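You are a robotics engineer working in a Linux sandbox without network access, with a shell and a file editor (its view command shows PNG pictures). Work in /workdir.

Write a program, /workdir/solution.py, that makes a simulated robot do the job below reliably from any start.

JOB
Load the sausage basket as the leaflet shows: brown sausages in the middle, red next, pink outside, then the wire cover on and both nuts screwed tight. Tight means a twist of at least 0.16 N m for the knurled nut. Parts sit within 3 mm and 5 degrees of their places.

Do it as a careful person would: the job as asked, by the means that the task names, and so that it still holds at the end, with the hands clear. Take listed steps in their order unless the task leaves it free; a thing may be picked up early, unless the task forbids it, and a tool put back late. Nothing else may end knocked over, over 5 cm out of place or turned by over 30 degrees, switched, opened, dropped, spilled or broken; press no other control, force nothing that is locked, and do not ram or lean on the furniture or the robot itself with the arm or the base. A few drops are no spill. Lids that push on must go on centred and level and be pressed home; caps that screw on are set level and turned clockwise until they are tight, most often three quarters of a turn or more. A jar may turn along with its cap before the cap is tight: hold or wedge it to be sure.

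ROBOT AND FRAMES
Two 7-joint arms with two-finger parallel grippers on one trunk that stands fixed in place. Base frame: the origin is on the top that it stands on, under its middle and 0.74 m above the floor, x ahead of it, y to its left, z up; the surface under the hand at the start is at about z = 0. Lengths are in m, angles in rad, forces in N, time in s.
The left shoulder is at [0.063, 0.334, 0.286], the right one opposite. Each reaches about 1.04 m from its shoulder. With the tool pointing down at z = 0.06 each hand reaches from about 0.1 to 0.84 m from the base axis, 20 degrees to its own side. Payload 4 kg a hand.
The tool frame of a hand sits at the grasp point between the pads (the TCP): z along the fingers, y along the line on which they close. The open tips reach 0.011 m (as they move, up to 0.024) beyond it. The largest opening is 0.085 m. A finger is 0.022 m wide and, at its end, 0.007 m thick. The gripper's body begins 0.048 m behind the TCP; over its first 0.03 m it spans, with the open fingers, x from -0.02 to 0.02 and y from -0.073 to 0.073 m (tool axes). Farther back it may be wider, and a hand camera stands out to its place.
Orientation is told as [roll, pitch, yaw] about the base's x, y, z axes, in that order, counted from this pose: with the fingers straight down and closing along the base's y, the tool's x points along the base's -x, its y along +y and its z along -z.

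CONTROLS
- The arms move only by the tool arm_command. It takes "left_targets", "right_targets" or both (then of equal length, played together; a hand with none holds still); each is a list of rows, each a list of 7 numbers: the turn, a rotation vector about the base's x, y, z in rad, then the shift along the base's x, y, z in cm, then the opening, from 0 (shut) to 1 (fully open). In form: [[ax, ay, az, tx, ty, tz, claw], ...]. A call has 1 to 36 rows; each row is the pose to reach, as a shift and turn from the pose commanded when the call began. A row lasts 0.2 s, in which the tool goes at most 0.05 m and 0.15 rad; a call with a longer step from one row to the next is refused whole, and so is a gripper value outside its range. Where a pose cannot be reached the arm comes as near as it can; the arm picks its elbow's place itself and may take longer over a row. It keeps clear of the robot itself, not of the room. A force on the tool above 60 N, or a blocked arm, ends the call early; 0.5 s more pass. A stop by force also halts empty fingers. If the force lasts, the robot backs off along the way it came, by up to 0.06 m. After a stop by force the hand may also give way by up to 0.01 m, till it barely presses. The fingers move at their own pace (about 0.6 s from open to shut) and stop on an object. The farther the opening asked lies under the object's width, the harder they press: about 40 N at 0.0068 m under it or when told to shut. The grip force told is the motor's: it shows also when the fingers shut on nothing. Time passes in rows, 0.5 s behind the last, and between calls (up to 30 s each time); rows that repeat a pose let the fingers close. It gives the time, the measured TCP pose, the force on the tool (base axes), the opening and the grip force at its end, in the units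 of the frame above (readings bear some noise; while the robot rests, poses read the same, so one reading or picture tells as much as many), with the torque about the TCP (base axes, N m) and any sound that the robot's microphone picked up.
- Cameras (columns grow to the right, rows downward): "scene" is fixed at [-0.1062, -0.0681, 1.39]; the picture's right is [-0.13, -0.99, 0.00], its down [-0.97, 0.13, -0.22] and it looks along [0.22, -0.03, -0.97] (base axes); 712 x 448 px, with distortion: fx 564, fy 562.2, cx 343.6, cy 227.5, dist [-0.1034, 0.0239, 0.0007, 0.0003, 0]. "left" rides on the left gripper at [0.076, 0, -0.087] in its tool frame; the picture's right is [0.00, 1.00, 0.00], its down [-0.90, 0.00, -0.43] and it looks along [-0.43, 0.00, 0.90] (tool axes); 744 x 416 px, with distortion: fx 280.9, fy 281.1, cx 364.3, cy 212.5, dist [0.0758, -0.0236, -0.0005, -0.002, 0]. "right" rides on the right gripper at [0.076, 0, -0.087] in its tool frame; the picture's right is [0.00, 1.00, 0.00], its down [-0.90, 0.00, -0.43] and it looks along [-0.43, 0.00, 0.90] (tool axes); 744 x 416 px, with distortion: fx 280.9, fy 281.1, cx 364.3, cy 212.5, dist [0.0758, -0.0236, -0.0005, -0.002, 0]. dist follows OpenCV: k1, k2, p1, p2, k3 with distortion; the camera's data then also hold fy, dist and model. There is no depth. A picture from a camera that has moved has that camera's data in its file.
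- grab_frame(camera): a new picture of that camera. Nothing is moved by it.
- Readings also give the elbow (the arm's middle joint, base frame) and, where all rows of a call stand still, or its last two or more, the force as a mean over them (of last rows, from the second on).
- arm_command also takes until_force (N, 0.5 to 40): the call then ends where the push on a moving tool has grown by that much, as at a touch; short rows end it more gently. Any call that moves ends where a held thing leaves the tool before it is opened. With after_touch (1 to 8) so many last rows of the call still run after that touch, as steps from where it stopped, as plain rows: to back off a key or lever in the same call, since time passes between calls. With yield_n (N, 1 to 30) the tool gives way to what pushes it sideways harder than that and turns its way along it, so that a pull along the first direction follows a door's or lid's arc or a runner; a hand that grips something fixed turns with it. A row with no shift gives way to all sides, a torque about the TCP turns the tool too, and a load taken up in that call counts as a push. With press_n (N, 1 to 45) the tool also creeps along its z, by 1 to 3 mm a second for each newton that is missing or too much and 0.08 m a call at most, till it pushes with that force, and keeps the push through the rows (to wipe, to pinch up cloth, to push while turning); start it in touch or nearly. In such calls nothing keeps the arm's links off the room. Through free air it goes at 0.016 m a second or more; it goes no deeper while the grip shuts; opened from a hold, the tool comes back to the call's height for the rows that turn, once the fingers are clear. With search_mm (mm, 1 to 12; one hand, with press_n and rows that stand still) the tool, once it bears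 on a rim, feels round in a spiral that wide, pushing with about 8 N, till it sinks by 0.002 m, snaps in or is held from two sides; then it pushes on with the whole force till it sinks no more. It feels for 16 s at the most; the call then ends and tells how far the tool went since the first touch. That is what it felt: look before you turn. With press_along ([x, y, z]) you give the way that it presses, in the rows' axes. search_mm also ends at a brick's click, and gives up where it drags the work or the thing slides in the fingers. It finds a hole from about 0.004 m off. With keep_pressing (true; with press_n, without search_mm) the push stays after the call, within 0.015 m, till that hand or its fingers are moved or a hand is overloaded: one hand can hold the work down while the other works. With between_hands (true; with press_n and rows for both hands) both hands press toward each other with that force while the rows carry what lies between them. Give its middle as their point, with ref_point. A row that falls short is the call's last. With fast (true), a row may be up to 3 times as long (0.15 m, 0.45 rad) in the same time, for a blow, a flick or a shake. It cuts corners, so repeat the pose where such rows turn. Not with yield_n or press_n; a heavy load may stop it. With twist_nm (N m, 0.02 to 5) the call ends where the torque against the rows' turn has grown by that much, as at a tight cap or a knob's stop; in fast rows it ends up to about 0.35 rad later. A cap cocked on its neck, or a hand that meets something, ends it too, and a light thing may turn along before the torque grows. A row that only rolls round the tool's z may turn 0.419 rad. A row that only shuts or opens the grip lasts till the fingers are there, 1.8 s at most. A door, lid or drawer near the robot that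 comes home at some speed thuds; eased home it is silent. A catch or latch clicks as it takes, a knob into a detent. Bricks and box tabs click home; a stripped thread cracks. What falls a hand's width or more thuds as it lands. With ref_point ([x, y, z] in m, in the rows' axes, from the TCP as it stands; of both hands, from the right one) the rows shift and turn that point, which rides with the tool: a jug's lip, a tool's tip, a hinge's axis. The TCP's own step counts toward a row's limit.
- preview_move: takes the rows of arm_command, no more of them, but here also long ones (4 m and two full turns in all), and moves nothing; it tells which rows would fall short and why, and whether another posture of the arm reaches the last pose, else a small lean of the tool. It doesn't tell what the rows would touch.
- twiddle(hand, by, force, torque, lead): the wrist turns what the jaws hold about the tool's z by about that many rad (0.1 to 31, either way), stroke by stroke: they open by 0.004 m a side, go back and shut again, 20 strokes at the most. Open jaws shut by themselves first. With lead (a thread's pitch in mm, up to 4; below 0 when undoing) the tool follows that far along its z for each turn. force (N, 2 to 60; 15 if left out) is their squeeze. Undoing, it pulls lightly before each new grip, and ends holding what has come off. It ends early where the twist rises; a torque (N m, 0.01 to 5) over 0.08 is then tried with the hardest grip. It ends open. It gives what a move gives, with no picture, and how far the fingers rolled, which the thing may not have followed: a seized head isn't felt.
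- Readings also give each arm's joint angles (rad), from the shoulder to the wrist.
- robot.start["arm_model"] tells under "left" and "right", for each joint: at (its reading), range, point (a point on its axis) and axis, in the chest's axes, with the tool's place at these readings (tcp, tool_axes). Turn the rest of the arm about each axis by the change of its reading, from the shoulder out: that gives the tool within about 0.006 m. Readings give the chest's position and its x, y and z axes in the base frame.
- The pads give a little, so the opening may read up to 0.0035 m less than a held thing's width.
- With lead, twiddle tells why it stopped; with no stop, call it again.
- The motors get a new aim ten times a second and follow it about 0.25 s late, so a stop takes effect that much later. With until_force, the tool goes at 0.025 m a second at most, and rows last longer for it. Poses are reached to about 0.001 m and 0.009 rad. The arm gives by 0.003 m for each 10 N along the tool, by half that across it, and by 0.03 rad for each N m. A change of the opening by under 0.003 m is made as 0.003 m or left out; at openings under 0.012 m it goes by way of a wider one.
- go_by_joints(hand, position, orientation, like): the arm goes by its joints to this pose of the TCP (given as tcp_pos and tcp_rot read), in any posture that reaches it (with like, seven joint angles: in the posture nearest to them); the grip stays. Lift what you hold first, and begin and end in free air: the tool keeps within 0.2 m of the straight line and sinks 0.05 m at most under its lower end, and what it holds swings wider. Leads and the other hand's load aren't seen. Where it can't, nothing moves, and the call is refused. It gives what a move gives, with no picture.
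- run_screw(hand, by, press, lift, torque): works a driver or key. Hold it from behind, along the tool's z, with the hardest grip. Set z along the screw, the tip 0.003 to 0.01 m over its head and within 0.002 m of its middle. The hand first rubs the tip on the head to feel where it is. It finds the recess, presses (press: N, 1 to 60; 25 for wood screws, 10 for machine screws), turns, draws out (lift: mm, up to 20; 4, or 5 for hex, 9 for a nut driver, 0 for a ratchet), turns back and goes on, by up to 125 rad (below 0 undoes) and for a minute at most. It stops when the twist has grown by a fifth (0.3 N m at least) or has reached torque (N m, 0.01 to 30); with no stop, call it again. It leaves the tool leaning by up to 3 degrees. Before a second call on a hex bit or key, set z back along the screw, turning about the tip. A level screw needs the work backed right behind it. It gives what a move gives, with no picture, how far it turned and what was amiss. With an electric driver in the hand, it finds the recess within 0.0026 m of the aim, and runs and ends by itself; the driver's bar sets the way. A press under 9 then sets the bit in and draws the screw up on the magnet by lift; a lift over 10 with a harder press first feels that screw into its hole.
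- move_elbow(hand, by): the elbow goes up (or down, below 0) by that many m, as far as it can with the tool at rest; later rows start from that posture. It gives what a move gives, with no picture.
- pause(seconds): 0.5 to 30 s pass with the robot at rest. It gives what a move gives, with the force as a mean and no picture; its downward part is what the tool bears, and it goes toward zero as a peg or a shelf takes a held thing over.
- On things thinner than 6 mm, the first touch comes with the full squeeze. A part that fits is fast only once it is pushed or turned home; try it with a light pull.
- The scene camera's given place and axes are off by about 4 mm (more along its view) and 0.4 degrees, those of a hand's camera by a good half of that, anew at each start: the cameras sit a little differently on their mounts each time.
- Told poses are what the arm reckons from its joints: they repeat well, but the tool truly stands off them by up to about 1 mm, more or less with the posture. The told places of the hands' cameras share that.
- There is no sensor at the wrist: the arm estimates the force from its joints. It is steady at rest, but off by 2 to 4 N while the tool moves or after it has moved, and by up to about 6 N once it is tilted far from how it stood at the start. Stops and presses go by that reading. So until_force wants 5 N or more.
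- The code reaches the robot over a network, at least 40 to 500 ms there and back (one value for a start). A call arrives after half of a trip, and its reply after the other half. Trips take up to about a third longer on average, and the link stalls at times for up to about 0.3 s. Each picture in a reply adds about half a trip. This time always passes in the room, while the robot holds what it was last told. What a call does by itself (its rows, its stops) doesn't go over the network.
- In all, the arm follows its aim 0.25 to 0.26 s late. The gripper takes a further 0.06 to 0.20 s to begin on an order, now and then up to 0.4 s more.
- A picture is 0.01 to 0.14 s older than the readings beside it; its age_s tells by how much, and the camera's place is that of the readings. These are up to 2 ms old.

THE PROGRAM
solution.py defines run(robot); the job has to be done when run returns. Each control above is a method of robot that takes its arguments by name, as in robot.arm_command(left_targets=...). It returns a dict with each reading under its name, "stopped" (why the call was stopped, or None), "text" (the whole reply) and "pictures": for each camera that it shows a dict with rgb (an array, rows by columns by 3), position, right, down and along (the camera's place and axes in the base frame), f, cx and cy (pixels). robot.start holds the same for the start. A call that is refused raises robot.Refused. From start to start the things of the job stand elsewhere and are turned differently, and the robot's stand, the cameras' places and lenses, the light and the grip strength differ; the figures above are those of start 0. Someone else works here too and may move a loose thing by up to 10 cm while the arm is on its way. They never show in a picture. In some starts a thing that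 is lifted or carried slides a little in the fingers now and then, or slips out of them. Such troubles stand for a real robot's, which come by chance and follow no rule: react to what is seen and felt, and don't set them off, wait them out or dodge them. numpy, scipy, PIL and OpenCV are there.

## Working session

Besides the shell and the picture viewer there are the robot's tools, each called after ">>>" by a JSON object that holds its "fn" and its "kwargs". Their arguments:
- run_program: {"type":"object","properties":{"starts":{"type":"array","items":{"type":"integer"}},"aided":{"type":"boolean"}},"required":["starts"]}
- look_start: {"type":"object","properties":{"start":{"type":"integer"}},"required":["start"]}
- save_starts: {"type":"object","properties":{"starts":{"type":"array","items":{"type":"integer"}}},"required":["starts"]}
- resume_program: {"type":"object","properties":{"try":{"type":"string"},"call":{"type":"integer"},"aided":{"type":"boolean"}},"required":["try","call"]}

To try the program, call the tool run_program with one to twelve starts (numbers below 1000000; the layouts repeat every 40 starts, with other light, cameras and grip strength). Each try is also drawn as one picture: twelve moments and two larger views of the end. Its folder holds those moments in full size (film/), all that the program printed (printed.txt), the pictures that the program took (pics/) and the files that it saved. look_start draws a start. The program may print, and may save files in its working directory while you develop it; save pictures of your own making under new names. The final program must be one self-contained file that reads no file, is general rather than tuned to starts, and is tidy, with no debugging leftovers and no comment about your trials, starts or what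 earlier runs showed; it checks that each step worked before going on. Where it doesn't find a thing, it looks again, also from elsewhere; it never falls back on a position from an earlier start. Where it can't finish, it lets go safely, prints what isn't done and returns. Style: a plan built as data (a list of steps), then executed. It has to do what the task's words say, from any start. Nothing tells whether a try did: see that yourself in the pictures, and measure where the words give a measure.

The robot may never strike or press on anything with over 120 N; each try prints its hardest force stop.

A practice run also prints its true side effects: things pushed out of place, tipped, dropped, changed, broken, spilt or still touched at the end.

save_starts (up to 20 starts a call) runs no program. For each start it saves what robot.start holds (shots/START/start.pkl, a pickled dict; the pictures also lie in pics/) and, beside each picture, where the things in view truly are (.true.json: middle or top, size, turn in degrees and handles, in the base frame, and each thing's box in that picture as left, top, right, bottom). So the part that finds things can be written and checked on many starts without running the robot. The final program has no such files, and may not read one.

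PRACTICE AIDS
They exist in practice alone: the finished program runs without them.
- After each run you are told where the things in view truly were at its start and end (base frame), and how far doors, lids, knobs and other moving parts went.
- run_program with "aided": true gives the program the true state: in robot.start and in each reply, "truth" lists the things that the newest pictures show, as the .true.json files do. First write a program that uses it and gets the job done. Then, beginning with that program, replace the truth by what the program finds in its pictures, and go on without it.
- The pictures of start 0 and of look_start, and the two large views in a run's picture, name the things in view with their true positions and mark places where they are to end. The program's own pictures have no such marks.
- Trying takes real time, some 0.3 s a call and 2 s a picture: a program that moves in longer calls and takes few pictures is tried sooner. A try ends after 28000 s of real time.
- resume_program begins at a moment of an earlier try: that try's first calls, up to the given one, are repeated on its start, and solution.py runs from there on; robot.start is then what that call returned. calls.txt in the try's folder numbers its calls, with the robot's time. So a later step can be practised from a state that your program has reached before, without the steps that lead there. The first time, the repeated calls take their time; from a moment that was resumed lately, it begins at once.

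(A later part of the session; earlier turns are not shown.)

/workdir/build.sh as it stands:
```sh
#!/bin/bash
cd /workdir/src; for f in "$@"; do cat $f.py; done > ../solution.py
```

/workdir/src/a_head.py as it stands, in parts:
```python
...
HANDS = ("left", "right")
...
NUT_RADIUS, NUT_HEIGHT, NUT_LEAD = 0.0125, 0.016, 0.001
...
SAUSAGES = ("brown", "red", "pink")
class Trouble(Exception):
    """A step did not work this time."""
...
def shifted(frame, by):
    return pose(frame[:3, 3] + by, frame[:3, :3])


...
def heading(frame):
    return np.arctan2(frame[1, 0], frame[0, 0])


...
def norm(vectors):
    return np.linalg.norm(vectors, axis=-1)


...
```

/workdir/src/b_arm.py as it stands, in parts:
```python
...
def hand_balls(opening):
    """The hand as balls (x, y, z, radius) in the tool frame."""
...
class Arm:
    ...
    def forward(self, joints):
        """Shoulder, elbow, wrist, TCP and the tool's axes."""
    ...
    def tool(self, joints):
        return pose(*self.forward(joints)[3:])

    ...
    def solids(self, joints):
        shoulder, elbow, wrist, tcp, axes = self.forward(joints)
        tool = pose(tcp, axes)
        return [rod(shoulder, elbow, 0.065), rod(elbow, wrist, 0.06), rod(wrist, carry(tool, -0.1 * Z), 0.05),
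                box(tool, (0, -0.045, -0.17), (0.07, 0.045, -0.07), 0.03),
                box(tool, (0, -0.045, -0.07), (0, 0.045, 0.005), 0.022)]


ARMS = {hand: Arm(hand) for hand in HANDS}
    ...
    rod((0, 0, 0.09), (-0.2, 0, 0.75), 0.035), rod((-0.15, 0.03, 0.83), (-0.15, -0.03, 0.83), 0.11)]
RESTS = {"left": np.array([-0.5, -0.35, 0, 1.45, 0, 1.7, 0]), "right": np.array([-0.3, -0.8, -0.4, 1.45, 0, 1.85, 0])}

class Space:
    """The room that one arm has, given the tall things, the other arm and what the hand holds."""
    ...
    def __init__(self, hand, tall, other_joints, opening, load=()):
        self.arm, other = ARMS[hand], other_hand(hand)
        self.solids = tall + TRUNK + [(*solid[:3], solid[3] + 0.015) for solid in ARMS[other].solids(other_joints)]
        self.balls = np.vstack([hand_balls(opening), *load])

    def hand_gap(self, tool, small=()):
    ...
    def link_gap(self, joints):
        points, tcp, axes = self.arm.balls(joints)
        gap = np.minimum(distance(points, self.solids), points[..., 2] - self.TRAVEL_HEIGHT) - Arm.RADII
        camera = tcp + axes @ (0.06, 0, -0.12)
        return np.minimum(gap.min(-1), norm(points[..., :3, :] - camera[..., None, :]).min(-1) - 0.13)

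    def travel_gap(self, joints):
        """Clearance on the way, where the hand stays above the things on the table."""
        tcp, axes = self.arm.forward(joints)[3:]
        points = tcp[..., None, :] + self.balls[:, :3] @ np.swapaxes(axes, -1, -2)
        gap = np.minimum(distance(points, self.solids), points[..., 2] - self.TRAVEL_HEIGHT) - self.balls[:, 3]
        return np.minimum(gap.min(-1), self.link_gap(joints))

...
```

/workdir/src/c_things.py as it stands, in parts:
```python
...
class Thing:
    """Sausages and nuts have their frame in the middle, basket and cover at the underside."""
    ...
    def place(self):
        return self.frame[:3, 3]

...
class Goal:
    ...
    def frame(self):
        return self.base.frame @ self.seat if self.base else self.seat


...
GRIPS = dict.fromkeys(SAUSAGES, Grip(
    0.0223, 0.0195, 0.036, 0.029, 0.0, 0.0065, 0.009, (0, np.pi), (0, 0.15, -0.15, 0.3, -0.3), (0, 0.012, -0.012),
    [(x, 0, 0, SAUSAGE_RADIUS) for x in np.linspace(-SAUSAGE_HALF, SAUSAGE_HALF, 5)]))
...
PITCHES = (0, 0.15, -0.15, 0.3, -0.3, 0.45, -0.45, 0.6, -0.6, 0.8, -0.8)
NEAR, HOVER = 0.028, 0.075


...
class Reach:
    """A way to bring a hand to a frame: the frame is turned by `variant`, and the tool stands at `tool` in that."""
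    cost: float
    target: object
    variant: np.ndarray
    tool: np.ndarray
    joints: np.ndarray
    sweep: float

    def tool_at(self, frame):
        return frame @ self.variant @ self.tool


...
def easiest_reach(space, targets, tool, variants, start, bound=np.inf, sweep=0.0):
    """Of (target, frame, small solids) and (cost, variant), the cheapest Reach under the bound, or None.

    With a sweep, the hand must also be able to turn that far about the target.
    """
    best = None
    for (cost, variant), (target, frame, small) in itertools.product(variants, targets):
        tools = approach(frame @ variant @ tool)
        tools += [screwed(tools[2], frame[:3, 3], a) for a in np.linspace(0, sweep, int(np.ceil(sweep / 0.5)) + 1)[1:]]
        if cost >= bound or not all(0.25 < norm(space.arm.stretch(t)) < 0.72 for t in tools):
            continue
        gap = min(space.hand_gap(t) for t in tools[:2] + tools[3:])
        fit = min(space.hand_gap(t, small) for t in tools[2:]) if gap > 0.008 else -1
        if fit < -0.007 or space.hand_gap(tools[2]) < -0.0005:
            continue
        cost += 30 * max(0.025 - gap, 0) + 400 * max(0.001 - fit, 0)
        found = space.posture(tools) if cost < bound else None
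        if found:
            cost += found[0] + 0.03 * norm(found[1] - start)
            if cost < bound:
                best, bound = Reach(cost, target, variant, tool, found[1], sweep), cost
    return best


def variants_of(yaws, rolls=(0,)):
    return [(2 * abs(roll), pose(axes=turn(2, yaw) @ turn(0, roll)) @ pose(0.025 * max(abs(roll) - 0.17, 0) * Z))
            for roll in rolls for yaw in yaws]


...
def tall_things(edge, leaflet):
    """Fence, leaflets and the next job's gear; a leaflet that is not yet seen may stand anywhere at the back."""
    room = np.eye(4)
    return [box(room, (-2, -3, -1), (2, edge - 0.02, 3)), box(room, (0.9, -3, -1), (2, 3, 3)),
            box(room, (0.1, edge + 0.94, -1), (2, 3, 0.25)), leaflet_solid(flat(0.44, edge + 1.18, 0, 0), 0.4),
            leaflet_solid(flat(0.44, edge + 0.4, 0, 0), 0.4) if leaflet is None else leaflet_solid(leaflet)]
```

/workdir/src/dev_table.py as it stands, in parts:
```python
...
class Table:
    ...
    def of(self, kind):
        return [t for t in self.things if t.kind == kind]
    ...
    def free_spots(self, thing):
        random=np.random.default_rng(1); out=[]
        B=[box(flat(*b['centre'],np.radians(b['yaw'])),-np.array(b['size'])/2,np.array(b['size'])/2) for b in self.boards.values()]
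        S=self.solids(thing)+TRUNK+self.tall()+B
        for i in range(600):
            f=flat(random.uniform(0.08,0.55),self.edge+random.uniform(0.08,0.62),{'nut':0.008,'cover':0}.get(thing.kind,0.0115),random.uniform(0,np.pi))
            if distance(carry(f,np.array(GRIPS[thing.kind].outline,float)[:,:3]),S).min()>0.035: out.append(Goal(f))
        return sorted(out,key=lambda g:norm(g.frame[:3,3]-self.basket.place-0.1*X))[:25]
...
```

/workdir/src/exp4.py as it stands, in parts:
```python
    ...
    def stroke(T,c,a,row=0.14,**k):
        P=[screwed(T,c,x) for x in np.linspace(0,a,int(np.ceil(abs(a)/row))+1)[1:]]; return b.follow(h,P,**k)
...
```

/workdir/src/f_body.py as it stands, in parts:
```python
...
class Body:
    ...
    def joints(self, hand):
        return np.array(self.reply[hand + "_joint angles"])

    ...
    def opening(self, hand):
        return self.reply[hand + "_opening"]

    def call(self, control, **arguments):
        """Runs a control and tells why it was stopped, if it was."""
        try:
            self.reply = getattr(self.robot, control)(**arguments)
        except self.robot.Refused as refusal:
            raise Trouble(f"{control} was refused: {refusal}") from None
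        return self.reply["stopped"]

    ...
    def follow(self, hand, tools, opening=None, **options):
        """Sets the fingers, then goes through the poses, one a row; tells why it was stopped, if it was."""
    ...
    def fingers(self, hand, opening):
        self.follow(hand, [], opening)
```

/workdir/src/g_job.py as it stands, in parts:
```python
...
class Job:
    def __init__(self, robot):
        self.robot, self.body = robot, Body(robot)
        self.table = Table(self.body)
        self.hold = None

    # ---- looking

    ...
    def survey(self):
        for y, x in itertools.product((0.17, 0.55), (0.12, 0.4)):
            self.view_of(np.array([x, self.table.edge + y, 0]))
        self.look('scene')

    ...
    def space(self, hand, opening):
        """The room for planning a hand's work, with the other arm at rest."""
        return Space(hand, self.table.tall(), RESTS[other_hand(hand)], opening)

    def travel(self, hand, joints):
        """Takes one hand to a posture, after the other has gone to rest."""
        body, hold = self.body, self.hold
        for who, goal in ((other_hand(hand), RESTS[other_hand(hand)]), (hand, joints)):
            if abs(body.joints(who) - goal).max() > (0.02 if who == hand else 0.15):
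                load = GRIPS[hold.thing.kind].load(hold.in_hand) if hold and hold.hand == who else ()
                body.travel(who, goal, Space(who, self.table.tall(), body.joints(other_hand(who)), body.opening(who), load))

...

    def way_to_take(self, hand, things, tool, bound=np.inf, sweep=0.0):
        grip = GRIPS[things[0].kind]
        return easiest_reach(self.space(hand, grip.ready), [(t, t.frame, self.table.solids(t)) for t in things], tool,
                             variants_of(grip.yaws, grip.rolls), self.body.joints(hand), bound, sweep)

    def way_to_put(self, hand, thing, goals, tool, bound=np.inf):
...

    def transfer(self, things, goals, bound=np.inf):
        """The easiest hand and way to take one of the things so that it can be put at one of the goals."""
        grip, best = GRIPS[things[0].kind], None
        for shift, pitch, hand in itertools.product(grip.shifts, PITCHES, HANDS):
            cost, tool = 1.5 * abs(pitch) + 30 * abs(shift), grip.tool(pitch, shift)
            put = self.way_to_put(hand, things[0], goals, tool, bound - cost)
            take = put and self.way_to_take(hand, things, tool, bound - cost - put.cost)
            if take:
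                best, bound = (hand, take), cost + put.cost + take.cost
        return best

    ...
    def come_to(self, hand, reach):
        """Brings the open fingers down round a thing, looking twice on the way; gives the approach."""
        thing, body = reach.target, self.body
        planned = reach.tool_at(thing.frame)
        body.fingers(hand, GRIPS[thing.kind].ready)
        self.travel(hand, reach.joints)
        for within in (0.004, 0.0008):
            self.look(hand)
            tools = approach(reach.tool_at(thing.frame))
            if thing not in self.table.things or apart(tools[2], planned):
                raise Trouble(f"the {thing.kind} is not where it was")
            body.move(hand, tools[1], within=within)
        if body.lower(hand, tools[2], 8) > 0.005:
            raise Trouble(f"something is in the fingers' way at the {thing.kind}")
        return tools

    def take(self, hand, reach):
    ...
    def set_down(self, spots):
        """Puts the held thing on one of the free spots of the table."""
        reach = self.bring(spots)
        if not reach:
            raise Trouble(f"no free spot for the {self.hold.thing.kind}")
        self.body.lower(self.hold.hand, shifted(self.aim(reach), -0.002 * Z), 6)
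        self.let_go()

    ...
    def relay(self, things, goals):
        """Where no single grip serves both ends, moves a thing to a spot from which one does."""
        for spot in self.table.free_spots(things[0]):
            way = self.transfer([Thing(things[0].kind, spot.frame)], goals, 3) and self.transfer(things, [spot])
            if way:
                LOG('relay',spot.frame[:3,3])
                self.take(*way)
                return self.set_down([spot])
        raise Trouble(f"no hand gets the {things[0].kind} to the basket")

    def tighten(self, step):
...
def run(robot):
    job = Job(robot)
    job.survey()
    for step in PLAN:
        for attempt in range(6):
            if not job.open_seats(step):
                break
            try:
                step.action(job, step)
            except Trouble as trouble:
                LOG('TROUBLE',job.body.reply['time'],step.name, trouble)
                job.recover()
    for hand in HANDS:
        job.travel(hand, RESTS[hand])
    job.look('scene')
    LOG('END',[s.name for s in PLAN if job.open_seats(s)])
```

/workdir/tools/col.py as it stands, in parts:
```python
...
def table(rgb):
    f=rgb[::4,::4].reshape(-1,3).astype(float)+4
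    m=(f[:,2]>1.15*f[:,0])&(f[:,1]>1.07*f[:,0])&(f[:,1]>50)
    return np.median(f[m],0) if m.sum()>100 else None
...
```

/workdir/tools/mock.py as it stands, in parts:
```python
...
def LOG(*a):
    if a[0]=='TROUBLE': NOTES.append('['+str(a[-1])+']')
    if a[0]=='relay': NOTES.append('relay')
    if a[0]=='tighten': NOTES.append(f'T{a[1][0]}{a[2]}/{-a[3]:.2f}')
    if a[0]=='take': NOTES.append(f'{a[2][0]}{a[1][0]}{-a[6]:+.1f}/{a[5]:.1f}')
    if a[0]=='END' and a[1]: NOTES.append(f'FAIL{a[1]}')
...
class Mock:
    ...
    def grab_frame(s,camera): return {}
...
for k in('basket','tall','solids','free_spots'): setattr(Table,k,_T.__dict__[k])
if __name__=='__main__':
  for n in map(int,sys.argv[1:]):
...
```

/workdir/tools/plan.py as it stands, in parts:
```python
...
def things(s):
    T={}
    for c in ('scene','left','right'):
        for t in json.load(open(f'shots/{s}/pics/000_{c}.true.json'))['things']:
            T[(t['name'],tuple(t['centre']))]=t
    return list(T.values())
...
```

```bash
cd /workdir && sed -i 's/\[-0.3, -0.8, -0.4, 1.45, 0, 1.85, 0\]/[-0.3, -0.8, -0.25, 1.45, 0, 1.85, 0]/' src/b_arm.py && export OMP_NUM_THREADS=1 && (timeout 560 python3 tools/mock.py $(seq 0 19) > tmp/mockA.txt 2>&1 & timeout 560 python3 tools/mock.py $(seq 20 39) > tmp/mockB.txt 2>&1; wait); cat tmp/mockA.txt tmp/mockB.txt
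```

```text
0 -0.48 cpu6 sim687 gap0.048 hi0.26 br/.1 bl+.3/.1 rr-.1/.1 rl+.3/.2 pr/.1 pl+.1/.8 cl/.0 nl/.1 nl+.3/.0 Tl3.0/0 Tl3.0/-.15
1 -0.53 cpu6 sim692 gap0.052 hi0.26 bl-.1/.1 bl-.3/.3 rl+.3/.1 rr-.1/.1 pl/.1 pl-.3/.5 cl+.1/.0 nl/.0 nr-.4/.1 Tr3.0/0 Tl3.0/-.15
2 -0.38 cpu40 sim98 gap0.052 hi0.19 [no clear way for the arm] cl/.1 nl+.1/.0 [no clear way for the arm] [no hand can turn the nut] FAIL['brown sausages in the middle', 'red sausages next to them', 'pink sausages outside', 'nuts started on the studs', 'nuts screwed tight']
3 -0.43 cpu9 sim700 gap0.044 hi0.19 br/.1 bl+.1/.1 rr/.4 rr-.3/.0 pr/.0 pl+.1/.5 cl/.0 nr/.1 nl-.1/.1 Tl3.0/-.15 Tr3.0/0
4 -0.78 cpu12 sim722 gap0.040 hi0.18 br-.6/.1 br-.4/.9 rl-.1/.4 rr-.1/.7 pl-.1/.1 pr/.4 cl+.6/.2 nl+.3/.0 nr-.7/.7 Tl2.0/-.15 Tr3.0/-.30
5 -0.43 cpu9 sim718 gap0.052 hi0.19 br/.1 bl+.1/.2 rl/.1 rr-.4/.1 pr/.0 pl-.1/.4 cl/.0 nr/.1 nl+.1/.1 Tr3.0/0 Tl3.0/-.15
6 -0.43 cpu10 sim691 gap0.052 hi0.19 br/.1 bl+.1/.1 rl+.1/.1 rr/.6 pr/.1 pl-.1/.2 cl/.0 nr/.1 nr-.3/.1 Tr3.0/0 Tl3.0/-.15
7 -0.43 cpu11 sim714 gap0.052 hi0.28 bl+.1/.1 br/.1 rr/.0 rl-.1/.9 pr/.1 pl-.6/.2 cl/.1 nl/.0 nr-.4/.1 Tl3.0/-.15 Tr3.0/0
8 -0.63 cpu11 sim771 gap0.032 hi0.23 bl-.3/.1 br-.4/1.0 rl-.3/.1 rr-.4/1.3 pl-.1/.1 relay pr-.1/1.2 pl+.3/.4 cl+.4/.1 nl+.1/.0 nl+.4/.0 Tl3.0/-.15 Tr1.4/-.56
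9 -0.63 cpu12 sim712 gap0.029 hi0.23 bl-.1/.1 br-.3/.3 rl-.1/.1 rl-.6/.2 pl-.6/.6 pr-.6/.7 cl+.4/.1 nl-.1/.1 nl+.6/.4 Tl3.0/-.15 Tr2.0/-.30
10 -0.43 cpu8 sim661 gap0.052 hi0.19 bl/.1 br-.1/.2 rr/.0 rl+.3/.1 pr/.1 pl-.1/.4 cl/.0 nl/.0 nl-.1/.0 Tl3.0/0 Tl3.0/-.15
11 -0.53 cpu8 sim695 gap0.052 hi0.23 bl/.3 bl-.3/.1 rl+.3/.2 rr-.1/.2 pl/.1 pl-.1/.3 cl-.1/.0 nl-.1/.0 nr-.4/.1 Tr3.0/0 Tl3.0/-.15
12 -0.43 cpu8 sim693 gap0.052 hi0.19 br/.1 bl+.1/.1 rr/.1 rr-.1/.3 pr/.0 pl/.2 cl/.0 nr/.2 nr-.3/.0 Tl3.0/0 Tr3.0/0
13 -0.83 cpu12 sim678 gap0.048 hi0.19 br-.6/.0 br-.3/.2 rr-.1/.2 rl-.1/.1 pr-.3/.1 pr-.4/.6 cr-.3/.0 nr-.1/.0 nr-.6/.1 Tr3.0/0 Tr2.0/-.56
14 -0.43 cpu7 sim722 gap0.052 hi0.19 br/.1 bl/.4 rr/.1 rl+.1/.3 pr/.1 pl-.1/.1 cl/.0 nr/.1 nr-.1/.3 Tr3.0/0 Tl3.0/-.15
15 -0.73 cpu8 sim740 gap0.052 hi0.22 bl-.1/.1 br-.3/1.0 rl-.1/.1 rr-.6/.1 pl-.1/.1 pr-.1/.9 cl+.6/.1 nl+.3/.0 nr-.3/.1 Tl3.0/-.30 Tr3.0/0
16 -0.43 cpu7 sim704 gap0.052 hi0.19 br-.1/.1 rl+.1/.1 rr+.1/.4 pr/.1 pl/.4 cl/.0 nr/.1 nr+.1/.4 Tr3.0/0 Tl3.0/-.15
17 -0.43 cpu7 sim667 gap0.052 hi0.19 br-.1/.1 br-.3/.0 rl+.1/.1 rr-.1/.3 pr/.0 pl/.7 cl/.0 nl/.0 nl-.1/.0 Tl3.0/-.15 Tr3.0/0
18 -0.43 cpu7 sim724 gap0.052 hi0.21 bl/.3 br-.1/.1 rl/.5 rr-.3/.3 pr/.0 pl-.1/.7 cl/.0 nr/.1 nl+.1/.1 Tr3.0/0 Tl3.0/-.15
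19 -0.73 cpu9 sim719 gap0.052 hi0.24 bl/.0 br-.4/.1 rl/.1 rr-.1/.4 pl/.1 pr-.3/.5 cl+.4/.1 nr-.3/.1 nl-.4/.2 Tl3.0/-.15 Tr3.0/0
20 -0.43 cpu7 sim705 gap0.052 hi0.21 br/.1 bl+.1/.1 rr-.1/.2 rr-.3/.1 pl/.1 pl+.1/.6 cl/.0 nr/.1 nr-.3/.0 Tr3.0/0 Tl3.0/0
21 -0.43 cpu7 sim737 gap0.052 hi0.20 bl-.1/.1 br/.1 rl+.1/.1 rr-.3/.3 pl/.1 pl-.4/.1 cl/.0 nr/.1 nl+.1/.1 Tr3.0/0 Tl3.0/-.15
22 -0.38 cpu32 sim132 gap0.052 hi0.19 [no clear way for the arm] pl/.2 pl+.1/.2 cl/.1 [no clear way for the arm] [no hand can turn the nut] FAIL['brown sausages in the middle', 'red sausages next to them', 'nuts started on the studs', 'nuts screwed tight']
23 -0.63 cpu107 sim713 gap0.052 hi0.22 bl-.1/.1 br+.3/.4 rl-.3/.2 rr-.6/.4 pl-.1/.1 [no hand gets the pink to the basket] cl-.4/.0 nl-.1/.0 nr-.6/.1 Tl3.0/-.15 Tr1.4/-.43 FAIL['pink sausages outside']
24 -0.43 cpu7 sim704 gap0.052 hi0.19 br-.1/.1 br/.1 rr/.0 rl+.1/.1 pr/.1 pl+.1/.1 cl/.0 nr/.1 nl+.1/.1 Tr3.0/0 Tl3.0/-.15
25 -0.93 cpu7 sim666 gap0.069 hi0.19 br-.1/.1 br-.3/.7 rr-.1/.1 rr-.6/.2 pr/.0 pr-.1/.0 cr-.1/.0 nr/.1 nr-.4/.0 Tr2.0/-.43 Tr3.0/0
26 -0.43 cpu8 sim716 gap0.036 hi0.19 br+.1/.1 bl-.1/.2 rr/.4 rr-.3/.2 pr/.1 pl/.1 cl/.0 nr/.1 nl-.1/.0 Tl3.0/-.15 Tr3.0/0
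27 -0.63 cpu7 sim722 gap0.052 hi0.22 bl-.1/.1 br-.4/.1 rl-.1/.1 rr-.3/.8 pl-.1/.1 pr-.3/1.1 cl+.4/.1 nl+.1/.0 nr-.4/.1 Tl3.0/-.15 Tr2.0/-.30
28 -0.43 cpu12 sim696 gap0.052 hi0.26 bl+.1/.1 br+.1/.1 rl+.3/.1 rr-.3/.4 pr/.0 pl+.3/.4 cl/.0 nl-.1/.0 nl+.1/.0 Tr3.0/0 Tl3.0/-.15
29 -0.83 cpu15 sim728 gap0.035 hi0.21 br-.4/.1 br-.6/.2 rr-.1/.2 rl/.4 pl-.1/.1 pr-.1/.1 cr-.3/.0 nr-.1/.0 relay nr-.1/1.0 nr-.6/.0 Tr3.0/0 Tl3.0/0
30 -0.83 cpu8 sim665 gap0.048 hi0.22 br-.4/.0 br-.3/.3 rr-.1/.3 rr-.3/.4 pr-.1/.0 pr-.4/.0 cr-.1/.0 nr/.0 nl+.3/.1 Tl3.0/0 Tr3.0/0
31 -0.38 cpu39 sim106 gap0.052 hi0.19 bl/.1 [no clear way for the arm] cl/.1 [no clear way for the arm] [no hand can turn the nut] FAIL['brown sausages in the middle', 'red sausages next to them', 'pink sausages outside', 'nuts started on the studs', 'nuts screwed tight']
32 -0.43 cpu7 sim667 gap0.052 hi0.19 br/.1 bl+.1/.1 rl+.1/.3 rr-.3/.1 pr/.0 pl/.7 cl/.0 nl/.0 nl-.1/.0 Tl3.0/-.15 Tr3.0/0
33 -0.48 cpu6 sim672 gap0.052 hi0.28 br-.1/.1 bl+.3/.1 rr/.1 rl+.1/.2 pl/.0 pl+.1/.1 cl/.0 nl/.1 nl+.4/.0 Tl3.0/0 Tl3.0/-.15
34 -0.43 cpu6 sim691 gap0.052 hi0.21 br/.1 bl+.1/.1 rr/.3 rr-.1/.3 pr/.0 pl-.1/.4 cl/.0 nl/.1 nl-.3/.0 Tr3.0/0 Tl3.0/-.15
35 -0.83 cpu8 sim642 gap0.068 hi0.20 br-.1/.4 br-.4/.4 rr-.1/.1 rr-.6/.6 pr-.1/.1 pr-.1/.4 cr-.1/.0 nr/.1 nr-.7/.2 Tr3.0/0 Tr2.0/-.30
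36 -0.68 cpu8 sim784 gap0.052 hi0.23 bl-.1/.1 br-.4/1.0 rl-.3/.3 rr-.3/1.1 pl-.1/.1 relay pr-.1/1.2 pr-.3/.0 cl+.6/.1 nl+.3/.0 nr-.3/.4 Tl3.0/.30 Tr1.4/-.30
37 -0.63 cpu10 sim732 gap0.033 hi0.34 bl-.1/.1 bl+.6/.6 rl+.1/.1 rl+.6/.7 pl/.0 relay pl+.6/1.7 pl-.1/.8 cl-.3/.0 nl-.1/.0 nr-.6/.1 Tl3.0/0 Tr2.0/-.43
38 -0.43 cpu6 sim694 gap0.025 hi0.21 bl+.1/.1 br-.1/.1 rr/.1 rl+.1/.1 pr/.1 pl+.1/.1 cl/.0 nl/.1 nr-.1/1.4 Tr3.0/0 Tl3.0/-.15
39 -0.53 cpu7 sim700 gap0.051 hi0.23 bl+.1/.2 bl+.4/.1 rr-.3/.1 rl+.4/.1 pl/.0 pl+.3/.4 cl+.1/.0 nl/.1 nr-.4/.1 Tl3.0/0
```

```bash
cd /workdir && export OMP_NUM_THREADS=1 && cat > tmp/dbg.py <<'EOF'
import sys; sys.argv=['x']; exec(open('/workdir/tools/mock.py').read().replace("__name__=='__main__'","False"))
for n in (2,22,31):
    m=Mock(n,0); tall=tall_things(m.edge,m.leaf)
    S=Space('right',tall,m.q['left'],0.085)
    print(n,m.q['right'],ARMS['right'].tool(m.q['right'])[:3,3],m.q['left'],ARMS['left'].tool(m.q['left'])[:3,3])
    print(S.travel_gap(np.array([m.q['right'],RESTS['right']])),S.link_gap(np.array([m.q['right'],RESTS['right']])))
    way=np.linspace(m.q['right'],RESTS['right'],20); print(S.travel_gap(way))
    print([x for x in ARMS['right'].forward(RESTS['right'])[:4]])
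EOF
python3 tmp/dbg.py
```

```text
2 [-0.103  0.234 -0.567  1.676  0.131  1.272  2.649] [ 0.414 -0.199  0.294] [ 0.387  0.236 -0.377  1.559  0.089  1.363  2.37 ] [0.367 0.08  0.322]
[-0.01  0.05] [-0.01   0.052]
[-0.01  -0.009 -0.006 -0.004 -0.001  0.003  0.007  0.012  0.016  0.022  0.027  0.031  0.034  0.038  0.041  0.045  0.048  0.049  0.048  0.05 ]
[array([ 0.057, -0.341,  0.286]), array([-0.23 , -0.239,  0.577]), array([-0.032, -0.22 ,  0.82 ]), array([ 0.142, -0.287,  0.573])]
22 [-0.08   0.244 -0.567  1.641  0.136  1.295  2.63 ] [ 0.419 -0.191  0.301] [-0.089  0.232 -0.597  1.515  0.131  1.433  2.63 ] [0.421 0.186 0.345]
[-0.008  0.05 ] [-0.008  0.052]
[-0.008 -0.007 -0.006 -0.004 -0.001  0.002  0.006  0.01   0.015  0.02   0.026  0.03   0.033  0.037  0.04   0.044  0.048  0.049  0.049  0.05 ]
[array([ 0.057, -0.341,  0.286]), array([-0.23 , -0.239,  0.577]), array([-0.032, -0.22 ,  0.82 ]), array([ 0.142, -0.287,  0.573])]
31 [-0.101  0.131 -0.436  1.679  0.056  1.344  2.798] [ 0.398 -0.231  0.324] [ 0.115  0.386 -0.522  1.592  0.201  1.216  2.466] [0.442 0.128 0.26 ]
[-0.005  0.05 ] [-0.005  0.052]
[-0.005 -0.003 -0.001  0.002  0.005  0.008  0.012  0.016  0.021  0.026  0.03   0.033  0.036  0.039  0.042  0.046  0.049  0.048  0.048  0.05 ]
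[array([ 0.057, -0.341,  0.286]), array([-0.23 , -0.239,  0.577]), array([-0.032, -0.22 ,  0.82 ]), array([ 0.142, -0.287,  0.573])]
```

```bash
cd /workdir && export OMP_NUM_THREADS=1 && cat > tmp/dbg.py <<'EOF'
import sys; sys.argv=['x']; exec(open('/workdir/tools/mock.py').read().replace("__name__=='__main__'","False"))
old=Space.route
def route(self,a,b,r):
    try: return old(self,a,b,r)
    except Trouble:
        print('FAIL',self.arm.shoulder,a,b,self.travel_gap(np.array([a,b])),self.travel_gap(np.linspace(a,b,20)),self.arm.tool(b)[:3,3]); raise SystemExit
Space.route=route
for n in (2,22,31):
    try: run(Mock(n,0))
    except SystemExit: pass
EOF
python3 tmp/dbg.py
```

```text
FAIL [ 0.06  -0.33   0.286] [-0.3  -0.8  -0.25  1.45  0.    1.85  0.  ] [ 1.173  0.884  0.004  1.02  -0.003  1.238  0.401] [0.052 0.033] [ 0.052  0.045  0.032  0.015 -0.001 -0.012 -0.018 -0.018 -0.012 -0.     0.017  0.034  0.048  0.063  0.08   0.097  0.11   0.11   0.08   0.033] [0.301 0.244 0.14 ]
FAIL [ 0.06  -0.33   0.286] [-0.3  -0.8  -0.25  1.45  0.    1.85  0.  ] [ 1.152  0.911  0.004  0.963 -0.004  1.267  0.37 ] [0.052 0.033] [ 0.052  0.045  0.033  0.016 -0.    -0.011 -0.016 -0.016 -0.01   0.002  0.019  0.036  0.049  0.064  0.081  0.099  0.11   0.11   0.081  0.033] [0.317 0.248 0.14 ]
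FAIL [ 0.06  -0.33   0.286] [-0.3  -0.8  -0.25  1.45  0.    1.85  0.  ] [ 1.506  0.501  0.004  1.816 -0.002  0.825 -0.803] [0.052 0.025] [ 0.052  0.043  0.029  0.004 -0.016 -0.032 -0.042 -0.047 -0.047 -0.041 -0.029 -0.014  0.007  0.03   0.045  0.06   0.075  0.091  0.058  0.025] [0.088 0.102 0.132]
```

```bash
cd /workdir && export OMP_NUM_THREADS=1 && cat > tmp/dbg.py <<'EOF'
import sys; sys.argv=['x']; exec(open('/workdir/tools/mock.py').read().replace("__name__=='__main__'","False"))
m=Mock(2,0); tall=tall_things(m.edge,m.leaf); S=Space('right',tall,RESTS['left'],0.085); A=ARMS['right']
r=np.random.default_rng(0); Q=np.round(r.uniform([0,0.1,-1.2,0.3,-0.01,0.8,0],[1.6,0.5,0.3,1.6,0.01,1.9,0],(200000,7))/0.05)*0.05
Q=Q[S.travel_gap(Q)>0.045]; sh,el,wr,tcp,ax=A.forward(Q); C=np.array([-0.106,-0.068,1.39])
pts=np.concatenate([np.linspace(el,wr,5),np.linspace(wr,tcp,4),np.linspace(sh,el,4)]); k=C[2]/(C[2]-pts[...,2]); sd=C[:2]+(pts[...,:2]-C[:2])*k[...,None]
over=np.minimum(np.minimum(sd[...,0]+0.02,0.6-sd[...,0]),sd[...,1]+0.38)+0.05*k
cost=np.maximum(over,0).sum(0)+3*np.maximum(0.55-tcp[:,2],0)+0.3*np.maximum(ax[:,2,2]+0.5,0)+0.3*np.maximum(0.8-Q[:,3],0)
for i in np.argsort(cost)[:10]: print(Q[i],cost[i],el[i],wr[i],tcp[i],ax[i,:,2])
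m=Mock(23,0)
print(m.edge,[(t.kind,t.place,round(np.degrees(heading(t.frame)))) for t in m.things])
EOF
python3 tmp/dbg.py
```

```text
[ 0.35  0.45 -0.    0.8   0.    0.85  0.  ] 0.14694359682583535 [ 0.232 -0.266  0.665] [ 0.512 -0.164  0.764] [ 0.763 -0.072  0.608] [ 0.811  0.296 -0.505]
[ 0.35  0.45 -0.15  0.8  -0.    1.    0.  ] 0.1472268689696547 [ 0.23  -0.267  0.666] [ 0.496 -0.134  0.766] [ 0.704 -0.01   0.573] [ 0.672  0.4   -0.623]
[ 0.35  0.45 -0.1   0.85  0.    0.9   0.  ] 0.14774962360195532 [ 0.231 -0.267  0.665] [ 0.506 -0.141  0.75 ] [ 0.729 -0.027  0.568] [ 0.722  0.368 -0.586]
[ 0.35  0.45  0.05  0.8  -0.    0.95  0.  ] 0.14823414677092306 [ 0.232 -0.266  0.665] [ 0.516 -0.174  0.764] [ 0.756 -0.103  0.582] [ 0.775  0.231 -0.588]
[0.35 0.45 0.15 0.8  0.   1.   0.  ] 0.15031426315657126 [ 0.233 -0.266  0.664] [ 0.523 -0.196  0.764] [ 0.762 -0.157  0.571] [ 0.772  0.127 -0.623]
[0.35 0.45 0.2  0.8  0.   1.05 0.  ] 0.15109896699222236 [ 0.234 -0.266  0.664] [ 0.526 -0.207  0.765] [ 0.758 -0.185  0.561] [ 0.75   0.07  -0.658]
[ 0.6   0.25  0.25  0.8  -0.    1.75  0.  ] 0.15171818956615338 [ 0.148 -0.269  0.693] [ 0.399 -0.165  0.851] [ 0.504 -0.144  0.561] [ 0.341  0.066 -0.938]
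[ 0.5  0.3  0.3  0.9 -0.   1.2  0. ] 0.15228157153467675 [ 0.172 -0.268  0.687] [ 0.455 -0.197  0.804] [ 0.666 -0.171  0.579] [ 0.683  0.082 -0.726]
[ 0.5   0.3   0.3   0.8  -0.    1.65  0.  ] 0.15260508837477094 [ 0.172 -0.268  0.687] [ 0.441 -0.197  0.832] [ 0.566 -0.196  0.549] [ 0.401  0.005 -0.916]
[ 0.35  0.45 -0.4   0.8   0.    0.95  0.  ] 0.1534917092794439 [ 0.228 -0.269  0.667] [ 0.463 -0.089  0.774] [0.637 0.1   0.602] [ 0.562  0.613 -0.555]
-0.63 [('basket', array([ 0.221, -0.265,  0.   ]), -96), ('pink', array([0.427, 0.013, 0.012]), -14), ('red', array([0.136, 0.086, 0.016]), 76), ('brown', array([ 0.217, -0.006,  0.02 ]), 93), ('brown', array([ 0.449, -0.449,  0.012]), -23), ('red', array([ 0.294, -0.538,  0.02 ]), 178), ('pink', array([ 0.028, -0.488,  0.012]), -80), ('cover', array([ 0.37 , -0.253,  0.001]), -91), ('nut', array([ 0.403, -0.066,  0.008]), 0), ('nut', array([ 0.469, -0.55 ,  0.008]), 0)]
```

View /workdir/shots/23/pics/000_scene.png

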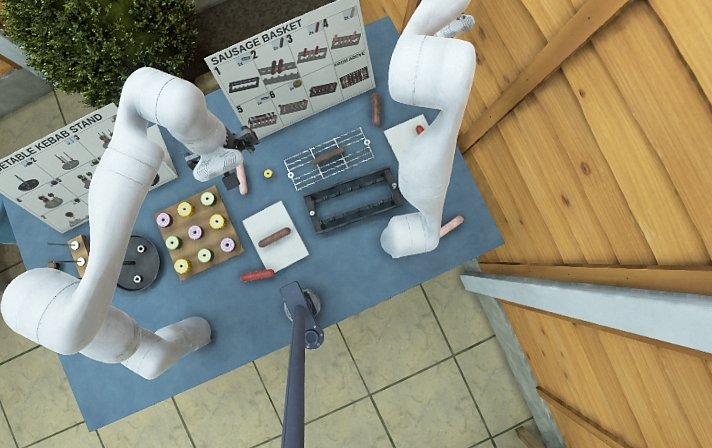

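```bash
cd /workdir && export OMP_NUM_THREADS=1 && python3 - <<'EOF'
import re
p='src/b_arm.py'; s=open(p).read()
s=s.replace('''RESTS = {"left": np.array([-0.5, -0.35, 0, 1.45, 0, 1.7, 0]), "right": np.array([-0.3, -0.8, -0.25, 1.45, 0, 1.85, 0])}
''','''

def rest_postures(edge):
    """The arms fold back out of the way; with the fence close by, the right one stays in front and goes high."""
    right = [-0.3, -0.8, -0.25, 1.45, 0, 1.85, 0] if edge < -0.405 else [0.6, 0.25, 0.25, 0.8, 0, 1.75, 0]
    return {"left": np.array([-0.5, -0.35, 0, 1.45, 0, 1.7, 0]), "right": np.array(right)}
''')
open(p,'w').write(s)
p='src/g_job.py'; s=open(p).read()
s=s.replace("        self.hold = None\n\n    # ---- looking","        self.rests, self.hold = rest_postures(self.table.edge), None\n\n    # ---- looking")
s=s.replace("job.travel(hand, RESTS[hand])","job.travel(hand, job.rests[hand])").replace("RESTS[","self.rests[")
open(p,'w').write(s)
EOF
python3 tools/mock.py 2 22 31
cat > tmp/dbg.py <<'EOF'
import sys; sys.argv=['x']; exec(open('/workdir/tools/mock.py').read().replace("__name__=='__main__'","False"))
m=Mock(23,0); job=Job(m); t=[t for t in m.things if t.kind=='pink'][1]; g=GRIPS['pink']
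for hand in HANDS:
  for skew in (0,0.3,-0.3,0.6,-0.6,0.9,-0.9):
    res=[]
    for pitch in PITCHES:
        r=easiest_reach(job.space(hand,0.05),[(t,t.frame,job.table.solids(t))],g.tool(pitch),variants_of((skew,np.pi+skew),g.rolls),m.q[hand])
        if r: res.append((pitch,round(r.cost,1)))
    print(hand,skew,res)
EOF
python3 tmp/dbg.py
```

```text
2 -0.38 cpu8 sim691 gap0.046 hi0.19 br/.0 bl-.1/.2 rr-.1/.1 rl-.1/.4 pr/.1 pl/.7 cl/.0 nl-.1/.0 nr-.1/.1 Tr3.0/0 Tl3.0/.15
22 -0.38 cpu7 sim704 gap0.046 hi0.19 br/.0 bl+.1/.1 rr-.1/.1 rl+.3/.1 pl/.1 pl+.1/.2 cl/.1 nr/.1 nl-.1/.1 Tr3.0/0 Tl2.0/.15
31 -0.38 cpu7 sim703 gap0.046 hi0.20 bl/.0 br/.1 rr/.1 rl+.3/.1 pr/.0 pl/.7 cl/.0 nr/.0 nl+.1/.1 Tr3.0/0 Tl3.0/.15
left 0 []
left 0.3 []
left -0.3 []
left 0.6 []
left -0.6 []
left 0.9 []
left -0.9 []
right 0 []
right 0.3 []
right -0.3 []
right 0.6 []
right -0.6 []
right 0.9 [(0.6, np.float64(1.4)), (-0.6, np.float64(1.3)), (0.8, np.float64(1.3)), (-0.8, np.float64(1.2))]
right -0.9 [(0.45, np.float64(1.6)), (-0.45, np.float64(1.6))]
```

```bash
cd /workdir && export OMP_NUM_THREADS=1 && python3 - <<'EOF'
p='src/b_arm.py'; s=open(p).read()
s=s.replace("""        self.balls = np.vstack([hand_balls(opening), *load])
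""","""        self.opening, self.balls = opening, np.vstack([hand_balls(opening), *load])
""")
open(p,'w').write(s)
p='src/c_things.py'; s=open(p).read()
s=s.replace("""    joints: np.ndarray
    sweep: float
""","""    joints: np.ndarray
    opening: float
    sweep: float
""").replace("Reach(cost, target, variant, tool, found[1], sweep)","Reach(cost, target, variant, tool, found[1], space.opening, sweep)")
s=s.replace("NEAR, HOVER = 0.028, 0.075\n","""SKEWS = ((0.0, None), (0.45, 0.055), (0.9, 0.08))   # wide fingers set askew turn a sausage their way as they shut
NEAR, HOVER = 0.028, 0.075
""")
open(p,'w').write(s)
p='src/g_job.py'; s=open(p).read()
s=s.replace("""    def way_to_take(self, hand, things, tool, bound=np.inf, sweep=0.0):
        grip = GRIPS[things[0].kind]
        return easiest_reach(self.space(hand, grip.ready), [(t, t.frame, self.table.solids(t)) for t in things], tool,
                             variants_of(grip.yaws, grip.rolls), self.body.joints(hand), bound, sweep)
""","""    def way_to_take(self, hand, things, tool, bound=np.inf, sweep=0.0, skew=SKEWS[0]):
        grip = GRIPS[things[0].kind]
        yaws = sorted({yaw + side * skew[0] for yaw in grip.yaws for side in (1, -1)})
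        return easiest_reach(self.space(hand, skew[1] or grip.ready), [(t, t.frame, self.table.solids(t)) for t in things],
                             tool, variants_of(yaws, grip.rolls), self.body.joints(hand), bound, sweep)
""")
s=s.replace("def transfer(self, things, goals, bound=np.inf):","def transfer(self, things, goals, bound=np.inf, skew=SKEWS[0]):")
s=s.replace("self.way_to_take(hand, things, tool, bound - cost - put.cost)","self.way_to_take(hand, things, tool, bound - cost - put.cost, skew=skew)")
s=s.replace("""        body.fingers(hand, GRIPS[thing.kind].ready)
        self.travel(hand, reach.joints)
""","""        body.fingers(hand, reach.opening)
        self.travel(hand, reach.joints)
""")
s=s.replace("""        for spot in self.table.free_spots(things[0]):
            way = self.transfer([Thing(things[0].kind, spot.frame)], goals, 3) and self.transfer(things, [spot])
            if way:
                LOG('relay',spot.frame[:3,3])
                self.take(*way)
                return self.set_down([spot])
        raise Trouble(f"no hand gets the {things[0].kind} to the basket")
""","""        kind = things[0].kind
        for skew in SKEWS if kind in SAUSAGES else SKEWS[:1]:
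            if not any(self.way_to_take(hand, things, GRIPS[kind].tool(pitch), skew=skew) for pitch in PITCHES for hand in HANDS):
                continue
            for spot in self.table.free_spots(things[0]):
                way = self.transfer([Thing(kind, spot.frame)], goals, 3) and self.transfer(things, [spot], skew=skew)
                if way:
                    LOG('relay',spot.frame[:3,3],skew)
                    self.take(*way)
                    return self.set_down([spot])
        raise Trouble(f"no hand gets the {kind} to the basket")
""")
open(p,'w').write(s)
EOF
python3 tools/mock.py 23; ./build.sh a_head b_arm c_things f_body dev_truth dev_table dev_log g_job; tail -25 runs/020_start8/calls.txt | cut -c1-200
```

```text
23 -0.63 cpu10 sim820 gap0.017 hi0.56 bl-.1/.1 br+.3/.4 rl-.3/.2 rr-.6/.4 pl-.1/.1 relay pr+.3/2.2 pl-.1/.1 cl-.4/.1 nl-.1/.0 nr-.6/.1 Tl3.0/-.15 Tr1.4/-.43
297 447.0 s arm_command
298 448.2 s pause
299 449.7 s arm_command
300 451.0 s pause
301 452.2 s arm_command
302 453.5 s pause
303 454.3 s arm_command
304 456.7 s arm_command
305 458.1 s arm_command
306 459.2 s arm_command
307 460.8 s arm_command
308 461.0 s grab_frame
309 465.1 s go_by_joints
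310 467.7 s go_by_joints
311 469.2 s go_by_joints
312 469.4 s grab_frame
313 471.1 s arm_command
314 471.3 s grab_frame
315 472.4 s arm_command
316 475.1 s arm_command
317 476.3 s arm_command
318 481.7 s arm_command
319 487.4 s arm_command
320 488.6 s arm_command
321 493.9 s arm_command
```

```bash
cd /workdir && cat src/exp4.py | head -30; cat > src/exp5.py <<'EOF'

def run(robot):
    robot.start['truth']=robot.grab_frame(camera='scene')['truth']
    job=Job(robot); body=job.body; job.table.edge=-0.63
    for h in HANDS: body.asked[h]=body.opening(h)
    job.survey()
    B=job.table.basket; nuts=job.table.of('nut'); print([n.place for n in nuts])
    nut=max(nuts,key=lambda n:n.place[1]); grip=GRIPS['nut']
    hand='left'; reach=job.way_to_take(hand,[nut],grip.tool(0),np.inf,2.0) or job.way_to_take(hand,[nut],grip.tool(0.15),np.inf,2.0)
    start=job.come_to(hand,reach)[2]; centre=nut.place.copy(); angle=0; total=0.5
    def rd():
        body.call('pause',seconds=0.6); return np.array([heading(body.tool(hand)),body.reply[hand+'_moment'][2]])
    for i in range(25):
        if angle: body.follow(hand, stroke(start, centre, angle, 0), grip.release)
        body.fingers(hand,0); F=body.reply[hand+'_grip_force']
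        sweep=2.0 if total<32 else 1.0
        body.follow(hand,stroke(start,centre,0,sweep)); angle=sweep; total+=sweep
        start=shifted(start,-Z*NUT_LEAD*angle/(2*np.pi)*(total<37))
        if total>31:
            a=rd(); body.fingers(hand,grip.release); b=rd()
            t=[t for t in robot.grab_frame(camera=hand)['truth'] if t['name']=='knurled nut']; t=min(t,key=lambda t:norm(np.array(t['centre'])-centre))
            print(total,F,a-b,a[1],t['yaw'],t['centre'][2])
EOF
./build.sh a_head b_arm c_things f_body dev_truth dev_table dev_log g_job exp5
```

```text
def run(robot):
    b=Body(robot); h='right' if robot.start['right_opening']<0.03 else 'left'; b.asked[h]=0.019; robot.grab_frame(camera=h); b.call('pause',seconds=0.5)
    def get(n):
        for f in (lambda:b.reply,lambda:robot.grab_frame(camera=h),lambda:robot.grab_frame(camera='scene')):
            L=[t for t in f().get('truth',[]) if t['name']==n and t['centre'][2]>0.02]
            if L: return L[0]
        return dict(centre=[0,0,0],tilt=-1)
    def F(): b.call('pause',seconds=1); return b.reply[h+'_mean force'][2]
    def stroke(T,c,a,row=0.14,**k):
        P=[screwed(T,c,x) for x in np.linspace(0,a,int(np.ceil(abs(a)/row))+1)[1:]]; return b.follow(h,P,**k)
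    b.fingers(h,0); T0=b.tool(h); S0=np.array(get('sausage basket')['centre'])
    for off,sw in [((0,0),0.0),((0,0),0.3),((0,0),0.7),((0.001,0),0.7),((0,0.001),0.7),((-0.001,0),0.7),((0,-0.001),0.7),((0.0015,0),0.7),((0,0.0015),0.7),((-0.0015,0),0.7),((0,-0.0015),0.7),((0.002,0),0.7)]:
        T=shifted(T0,[off[0],off[1],-0.019]); b.move(h,T,within=0.0004)
        b.lower(h,shifted(T,-0.012*Z),6); T=b.tool(h); z=T[2,3]; n1=get('knurled nut')['centre']; c=carry(T,[0,0,0.0195])
        if sw: stroke(shifted(T,-0.001*Z),c,sw)
        T1=b.tool(h); f0=F(); b.follow(h,b.line(h,shifted(T1,0.004*Z),0.002)); f1=F(); z1=b.tool(h)[2,3]-T1[2,3]; B2=get('sausage basket'); n2=get('knurled nut')
        print(off,sw,'z',z,n1,'after',round(T1[2,3],4),'F',f0,f1,'rise',round(z1,4),n2['centre'],n2['tilt'],B2['centre'],B2['tilt'])
        b.follow(h,b.line(h,T1,0.002)); stroke(T1,c,-sw-0.4); b.follow(h,b.line(h,shifted(b.tool(h),0.012*Z),0.002),until_force=6)
        B2=get('sausage basket')
        if B2['centre'][2]>0.0265 or b.reply['stopped']: print('stuck',B2['centre'],b.reply['stopped'])
        b.move(h,pose(b.tool(h)[:3,3],T0[:3,:3]))
```

>>> {"fn": "resume_program", "kwargs": {"try": "020_start8", "call": 307, "aided": true}}

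```text
start 8: the program crashed; ended at 461 s after 1 calls; force stops 0; side effects: none; picture: runs/021_start8/film.png
truly, at the start (base frame, m): sausage basket middle [0.198, -0.27, 0.026], turned -92.0 degrees; pork sausage middle [0.283, -0.05, 0.02], turned 177.0 degrees; chorizo sausage middle [0.167, 0.011, 0.02], turned 17.0 degrees; beef sausage middle [0.235, -0.032, 0.02], turned 0.0 degrees; beef sausage middle [0.292, -0.543, 0.02], turned 6.0 degrees; chorizo sausage middle [0.232, -0.544, 0.02], turned 1.0 degrees; pork sausage middle [0.165, -0.516, 0.02], turned -154.0 degrees; wire cover middle [0.395, -0.193, 0.022], turned -90.0 degrees; knurled nut middle [0.369, 0.024, 0.008], turned 2.0 degrees; knurled nut middle [0.394, -0.417, 0.008], turned 156.0 degrees; courgette slice middle [0.356, 0.128, 0.022], turned -130.0 degrees; meat board middle [0.235, -0.032, 0.004], turned -90.0 degrees; corn wheel middle [0.28, 0.128, 0.023], turned 110.0 degrees; leaflet middle [0.562, -0.296, 0.133], turned -89.0 degrees; corn wheel middle [0.356, 0.203, 0.023], turned -170.0 degrees; onion slice middle [0.204, 0.128, 0.02], turned -10.0 degrees
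truly, at the end (base frame, m): sausage basket middle [0.197, -0.266, 0.026], turned -92.0 degrees; pork sausage middle [0.198, -0.171, 0.026], turned 88.0 degrees; chorizo sausage middle [0.199, -0.209, 0.026], turned 89.0 degrees; beef sausage middle [0.197, -0.247, 0.026], turned 89.0 degrees; beef sausage middle [0.196, -0.285, 0.026], turned -92.0 degrees; chorizo sausage middle [0.194, -0.323, 0.026], turned -91.0 degrees; pork sausage middle [0.193, -0.361, 0.026], turned -92.0 degrees; wire cover middle [0.197, -0.266, 0.061], turned -92.0 degrees; knurled nut middle [0.201, -0.139, 0.057], turned -13.0 degrees; knurled nut middle [0.192, -0.393, 0.057], turned 105.0 degrees; meat board middle [0.232, -0.544, 0.004], turned -89.0 degrees; leaflet middle [0.562, -0.296, 0.133], turned -89.0 degrees; meat board middle [0.235, -0.032, 0.004], turned -90.0 degrees
Traceback (most recent call last):
  File "solution.py", line 962, in run
    job=Job(robot); body=job.body; job.table.edge=-0.63
  File "solution.py", line 605, in __init__
    self.table = Table(self.body)
                 ~~~~~^^^^^^^^^^^
  File "solution.py", line 541, in __init__
    self.edge = min(t['centre'][1] for t in v)-0.758 if v else EDGES[round(body.robot.start['right_tcp_pos'][0],2)]
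                                                               ~~~~~^^^^^^^^^^^^^^^^^^^^^^^^^^^^^^^^^^^^^^^^^^^^^^^
KeyError: 0.19
```

```bash
cd /workdir && sed -i "s/EDGES\[round(body.robot.start\['right_tcp_pos'\]\[0\],2)\]/EDGES.get(round(body.robot.start['right_tcp_pos'][0],2),-0.63)/" src/dev_table.py && ./build.sh a_head b_arm c_things f_body dev_truth dev_table dev_log g_job exp5
```

```text
(no output)
```

>>> {"fn": "resume_program", "kwargs": {"try": "020_start8", "call": 307, "aided": true}}

```text
start 8: the program ran to its end; ended at 738 s after 139 calls; force stops 0; side effects: none; picture: runs/022_start8/film.png
truly, at the start (base frame, m): sausage basket middle [0.198, -0.27, 0.026], turned -92.0 degrees; pork sausage middle [0.283, -0.05, 0.02], turned 177.0 degrees; chorizo sausage middle [0.167, 0.011, 0.02], turned 17.0 degrees; beef sausage middle [0.235, -0.032, 0.02], turned 0.0 degrees; beef sausage middle [0.292, -0.543, 0.02], turned 6.0 degrees; chorizo sausage middle [0.232, -0.544, 0.02], turned 1.0 degrees; pork sausage middle [0.165, -0.516, 0.02], turned -154.0 degrees; wire cover middle [0.395, -0.193, 0.022], turned -90.0 degrees; knurled nut middle [0.369, 0.024, 0.008], turned 2.0 degrees; knurled nut middle [0.394, -0.417, 0.008], turned 156.0 degrees; courgette slice middle [0.356, 0.128, 0.022], turned -130.0 degrees; meat board middle [0.235, -0.032, 0.004], turned -90.0 degrees; corn wheel middle [0.28, 0.128, 0.023], turned 110.0 degrees; leaflet middle [0.562, -0.296, 0.133], turned -89.0 degrees; corn wheel middle [0.356, 0.203, 0.023], turned -170.0 degrees; onion slice middle [0.204, 0.128, 0.02], turned -10.0 degrees
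truly, at the end (base frame, m): sausage basket middle [0.196, -0.266, 0.026], turned -92.0 degrees; pork sausage middle [0.197, -0.17, 0.026], turned 88.0 degrees; chorizo sausage middle [0.198, -0.208, 0.026], turned 89.0 degrees; beef sausage middle [0.196, -0.246, 0.026], turned 89.0 degrees; beef sausage middle [0.196, -0.284, 0.026], turned -92.0 degrees; chorizo sausage middle [0.194, -0.322, 0.026], turned -91.0 degrees; pork sausage middle [0.193, -0.36, 0.026], turned -92.0 degrees; wire cover middle [0.196, -0.265, 0.061], turned -92.0 degrees; knurled nut middle [0.2, -0.139, 0.051], turned 4.0 degrees; knurled nut middle [0.192, -0.392, 0.057], turned 106.0 degrees; meat board middle [0.235, -0.032, 0.004], turned -90.0 degrees; onion slice middle [0.204, 0.128, 0.02], turned -10.0 degrees; corn wheel middle [0.28, 0.128, 0.023], turned 110.0 degrees; courgette slice middle [0.356, 0.128, 0.022], turned -130.0 degrees; vegetable board middle [0.28, 0.203, 0.004], turned -90.0 degrees; corn wheel middle [0.356, 0.203, 0.023], turned -170.0 degrees
[array([ 0.201, -0.139,  0.057]), array([ 0.192, -0.393,  0.057])]
32.5 21.9 [ 0.   -0.05] -0.06 -45.0 0.052
33.5 21.4 [ 0.   -0.02] 0.24 -102.0 0.052
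34.5 21.3 [0.   0.02] 0.05 -161.0 0.052
35.5 21.6 [ 0.   -0.03] -0.09 141.0 0.051
36.5 22.1 [-0.009  0.04 ] 0.12 81.0 0.051
37.5 21.6 [0.   0.04] 0.05 23.0 0.051
38.5 21.8 [0.   0.09] -0.11 4.0 0.051
39.5 21.9 [-0.    0.11] 0.11 4.0 0.051
40.5 21.9 [0.   0.03] 0.0 4.0 0.051
41.5 22.4 [ 0.   -0.05] 0.12 4.0 0.051
```

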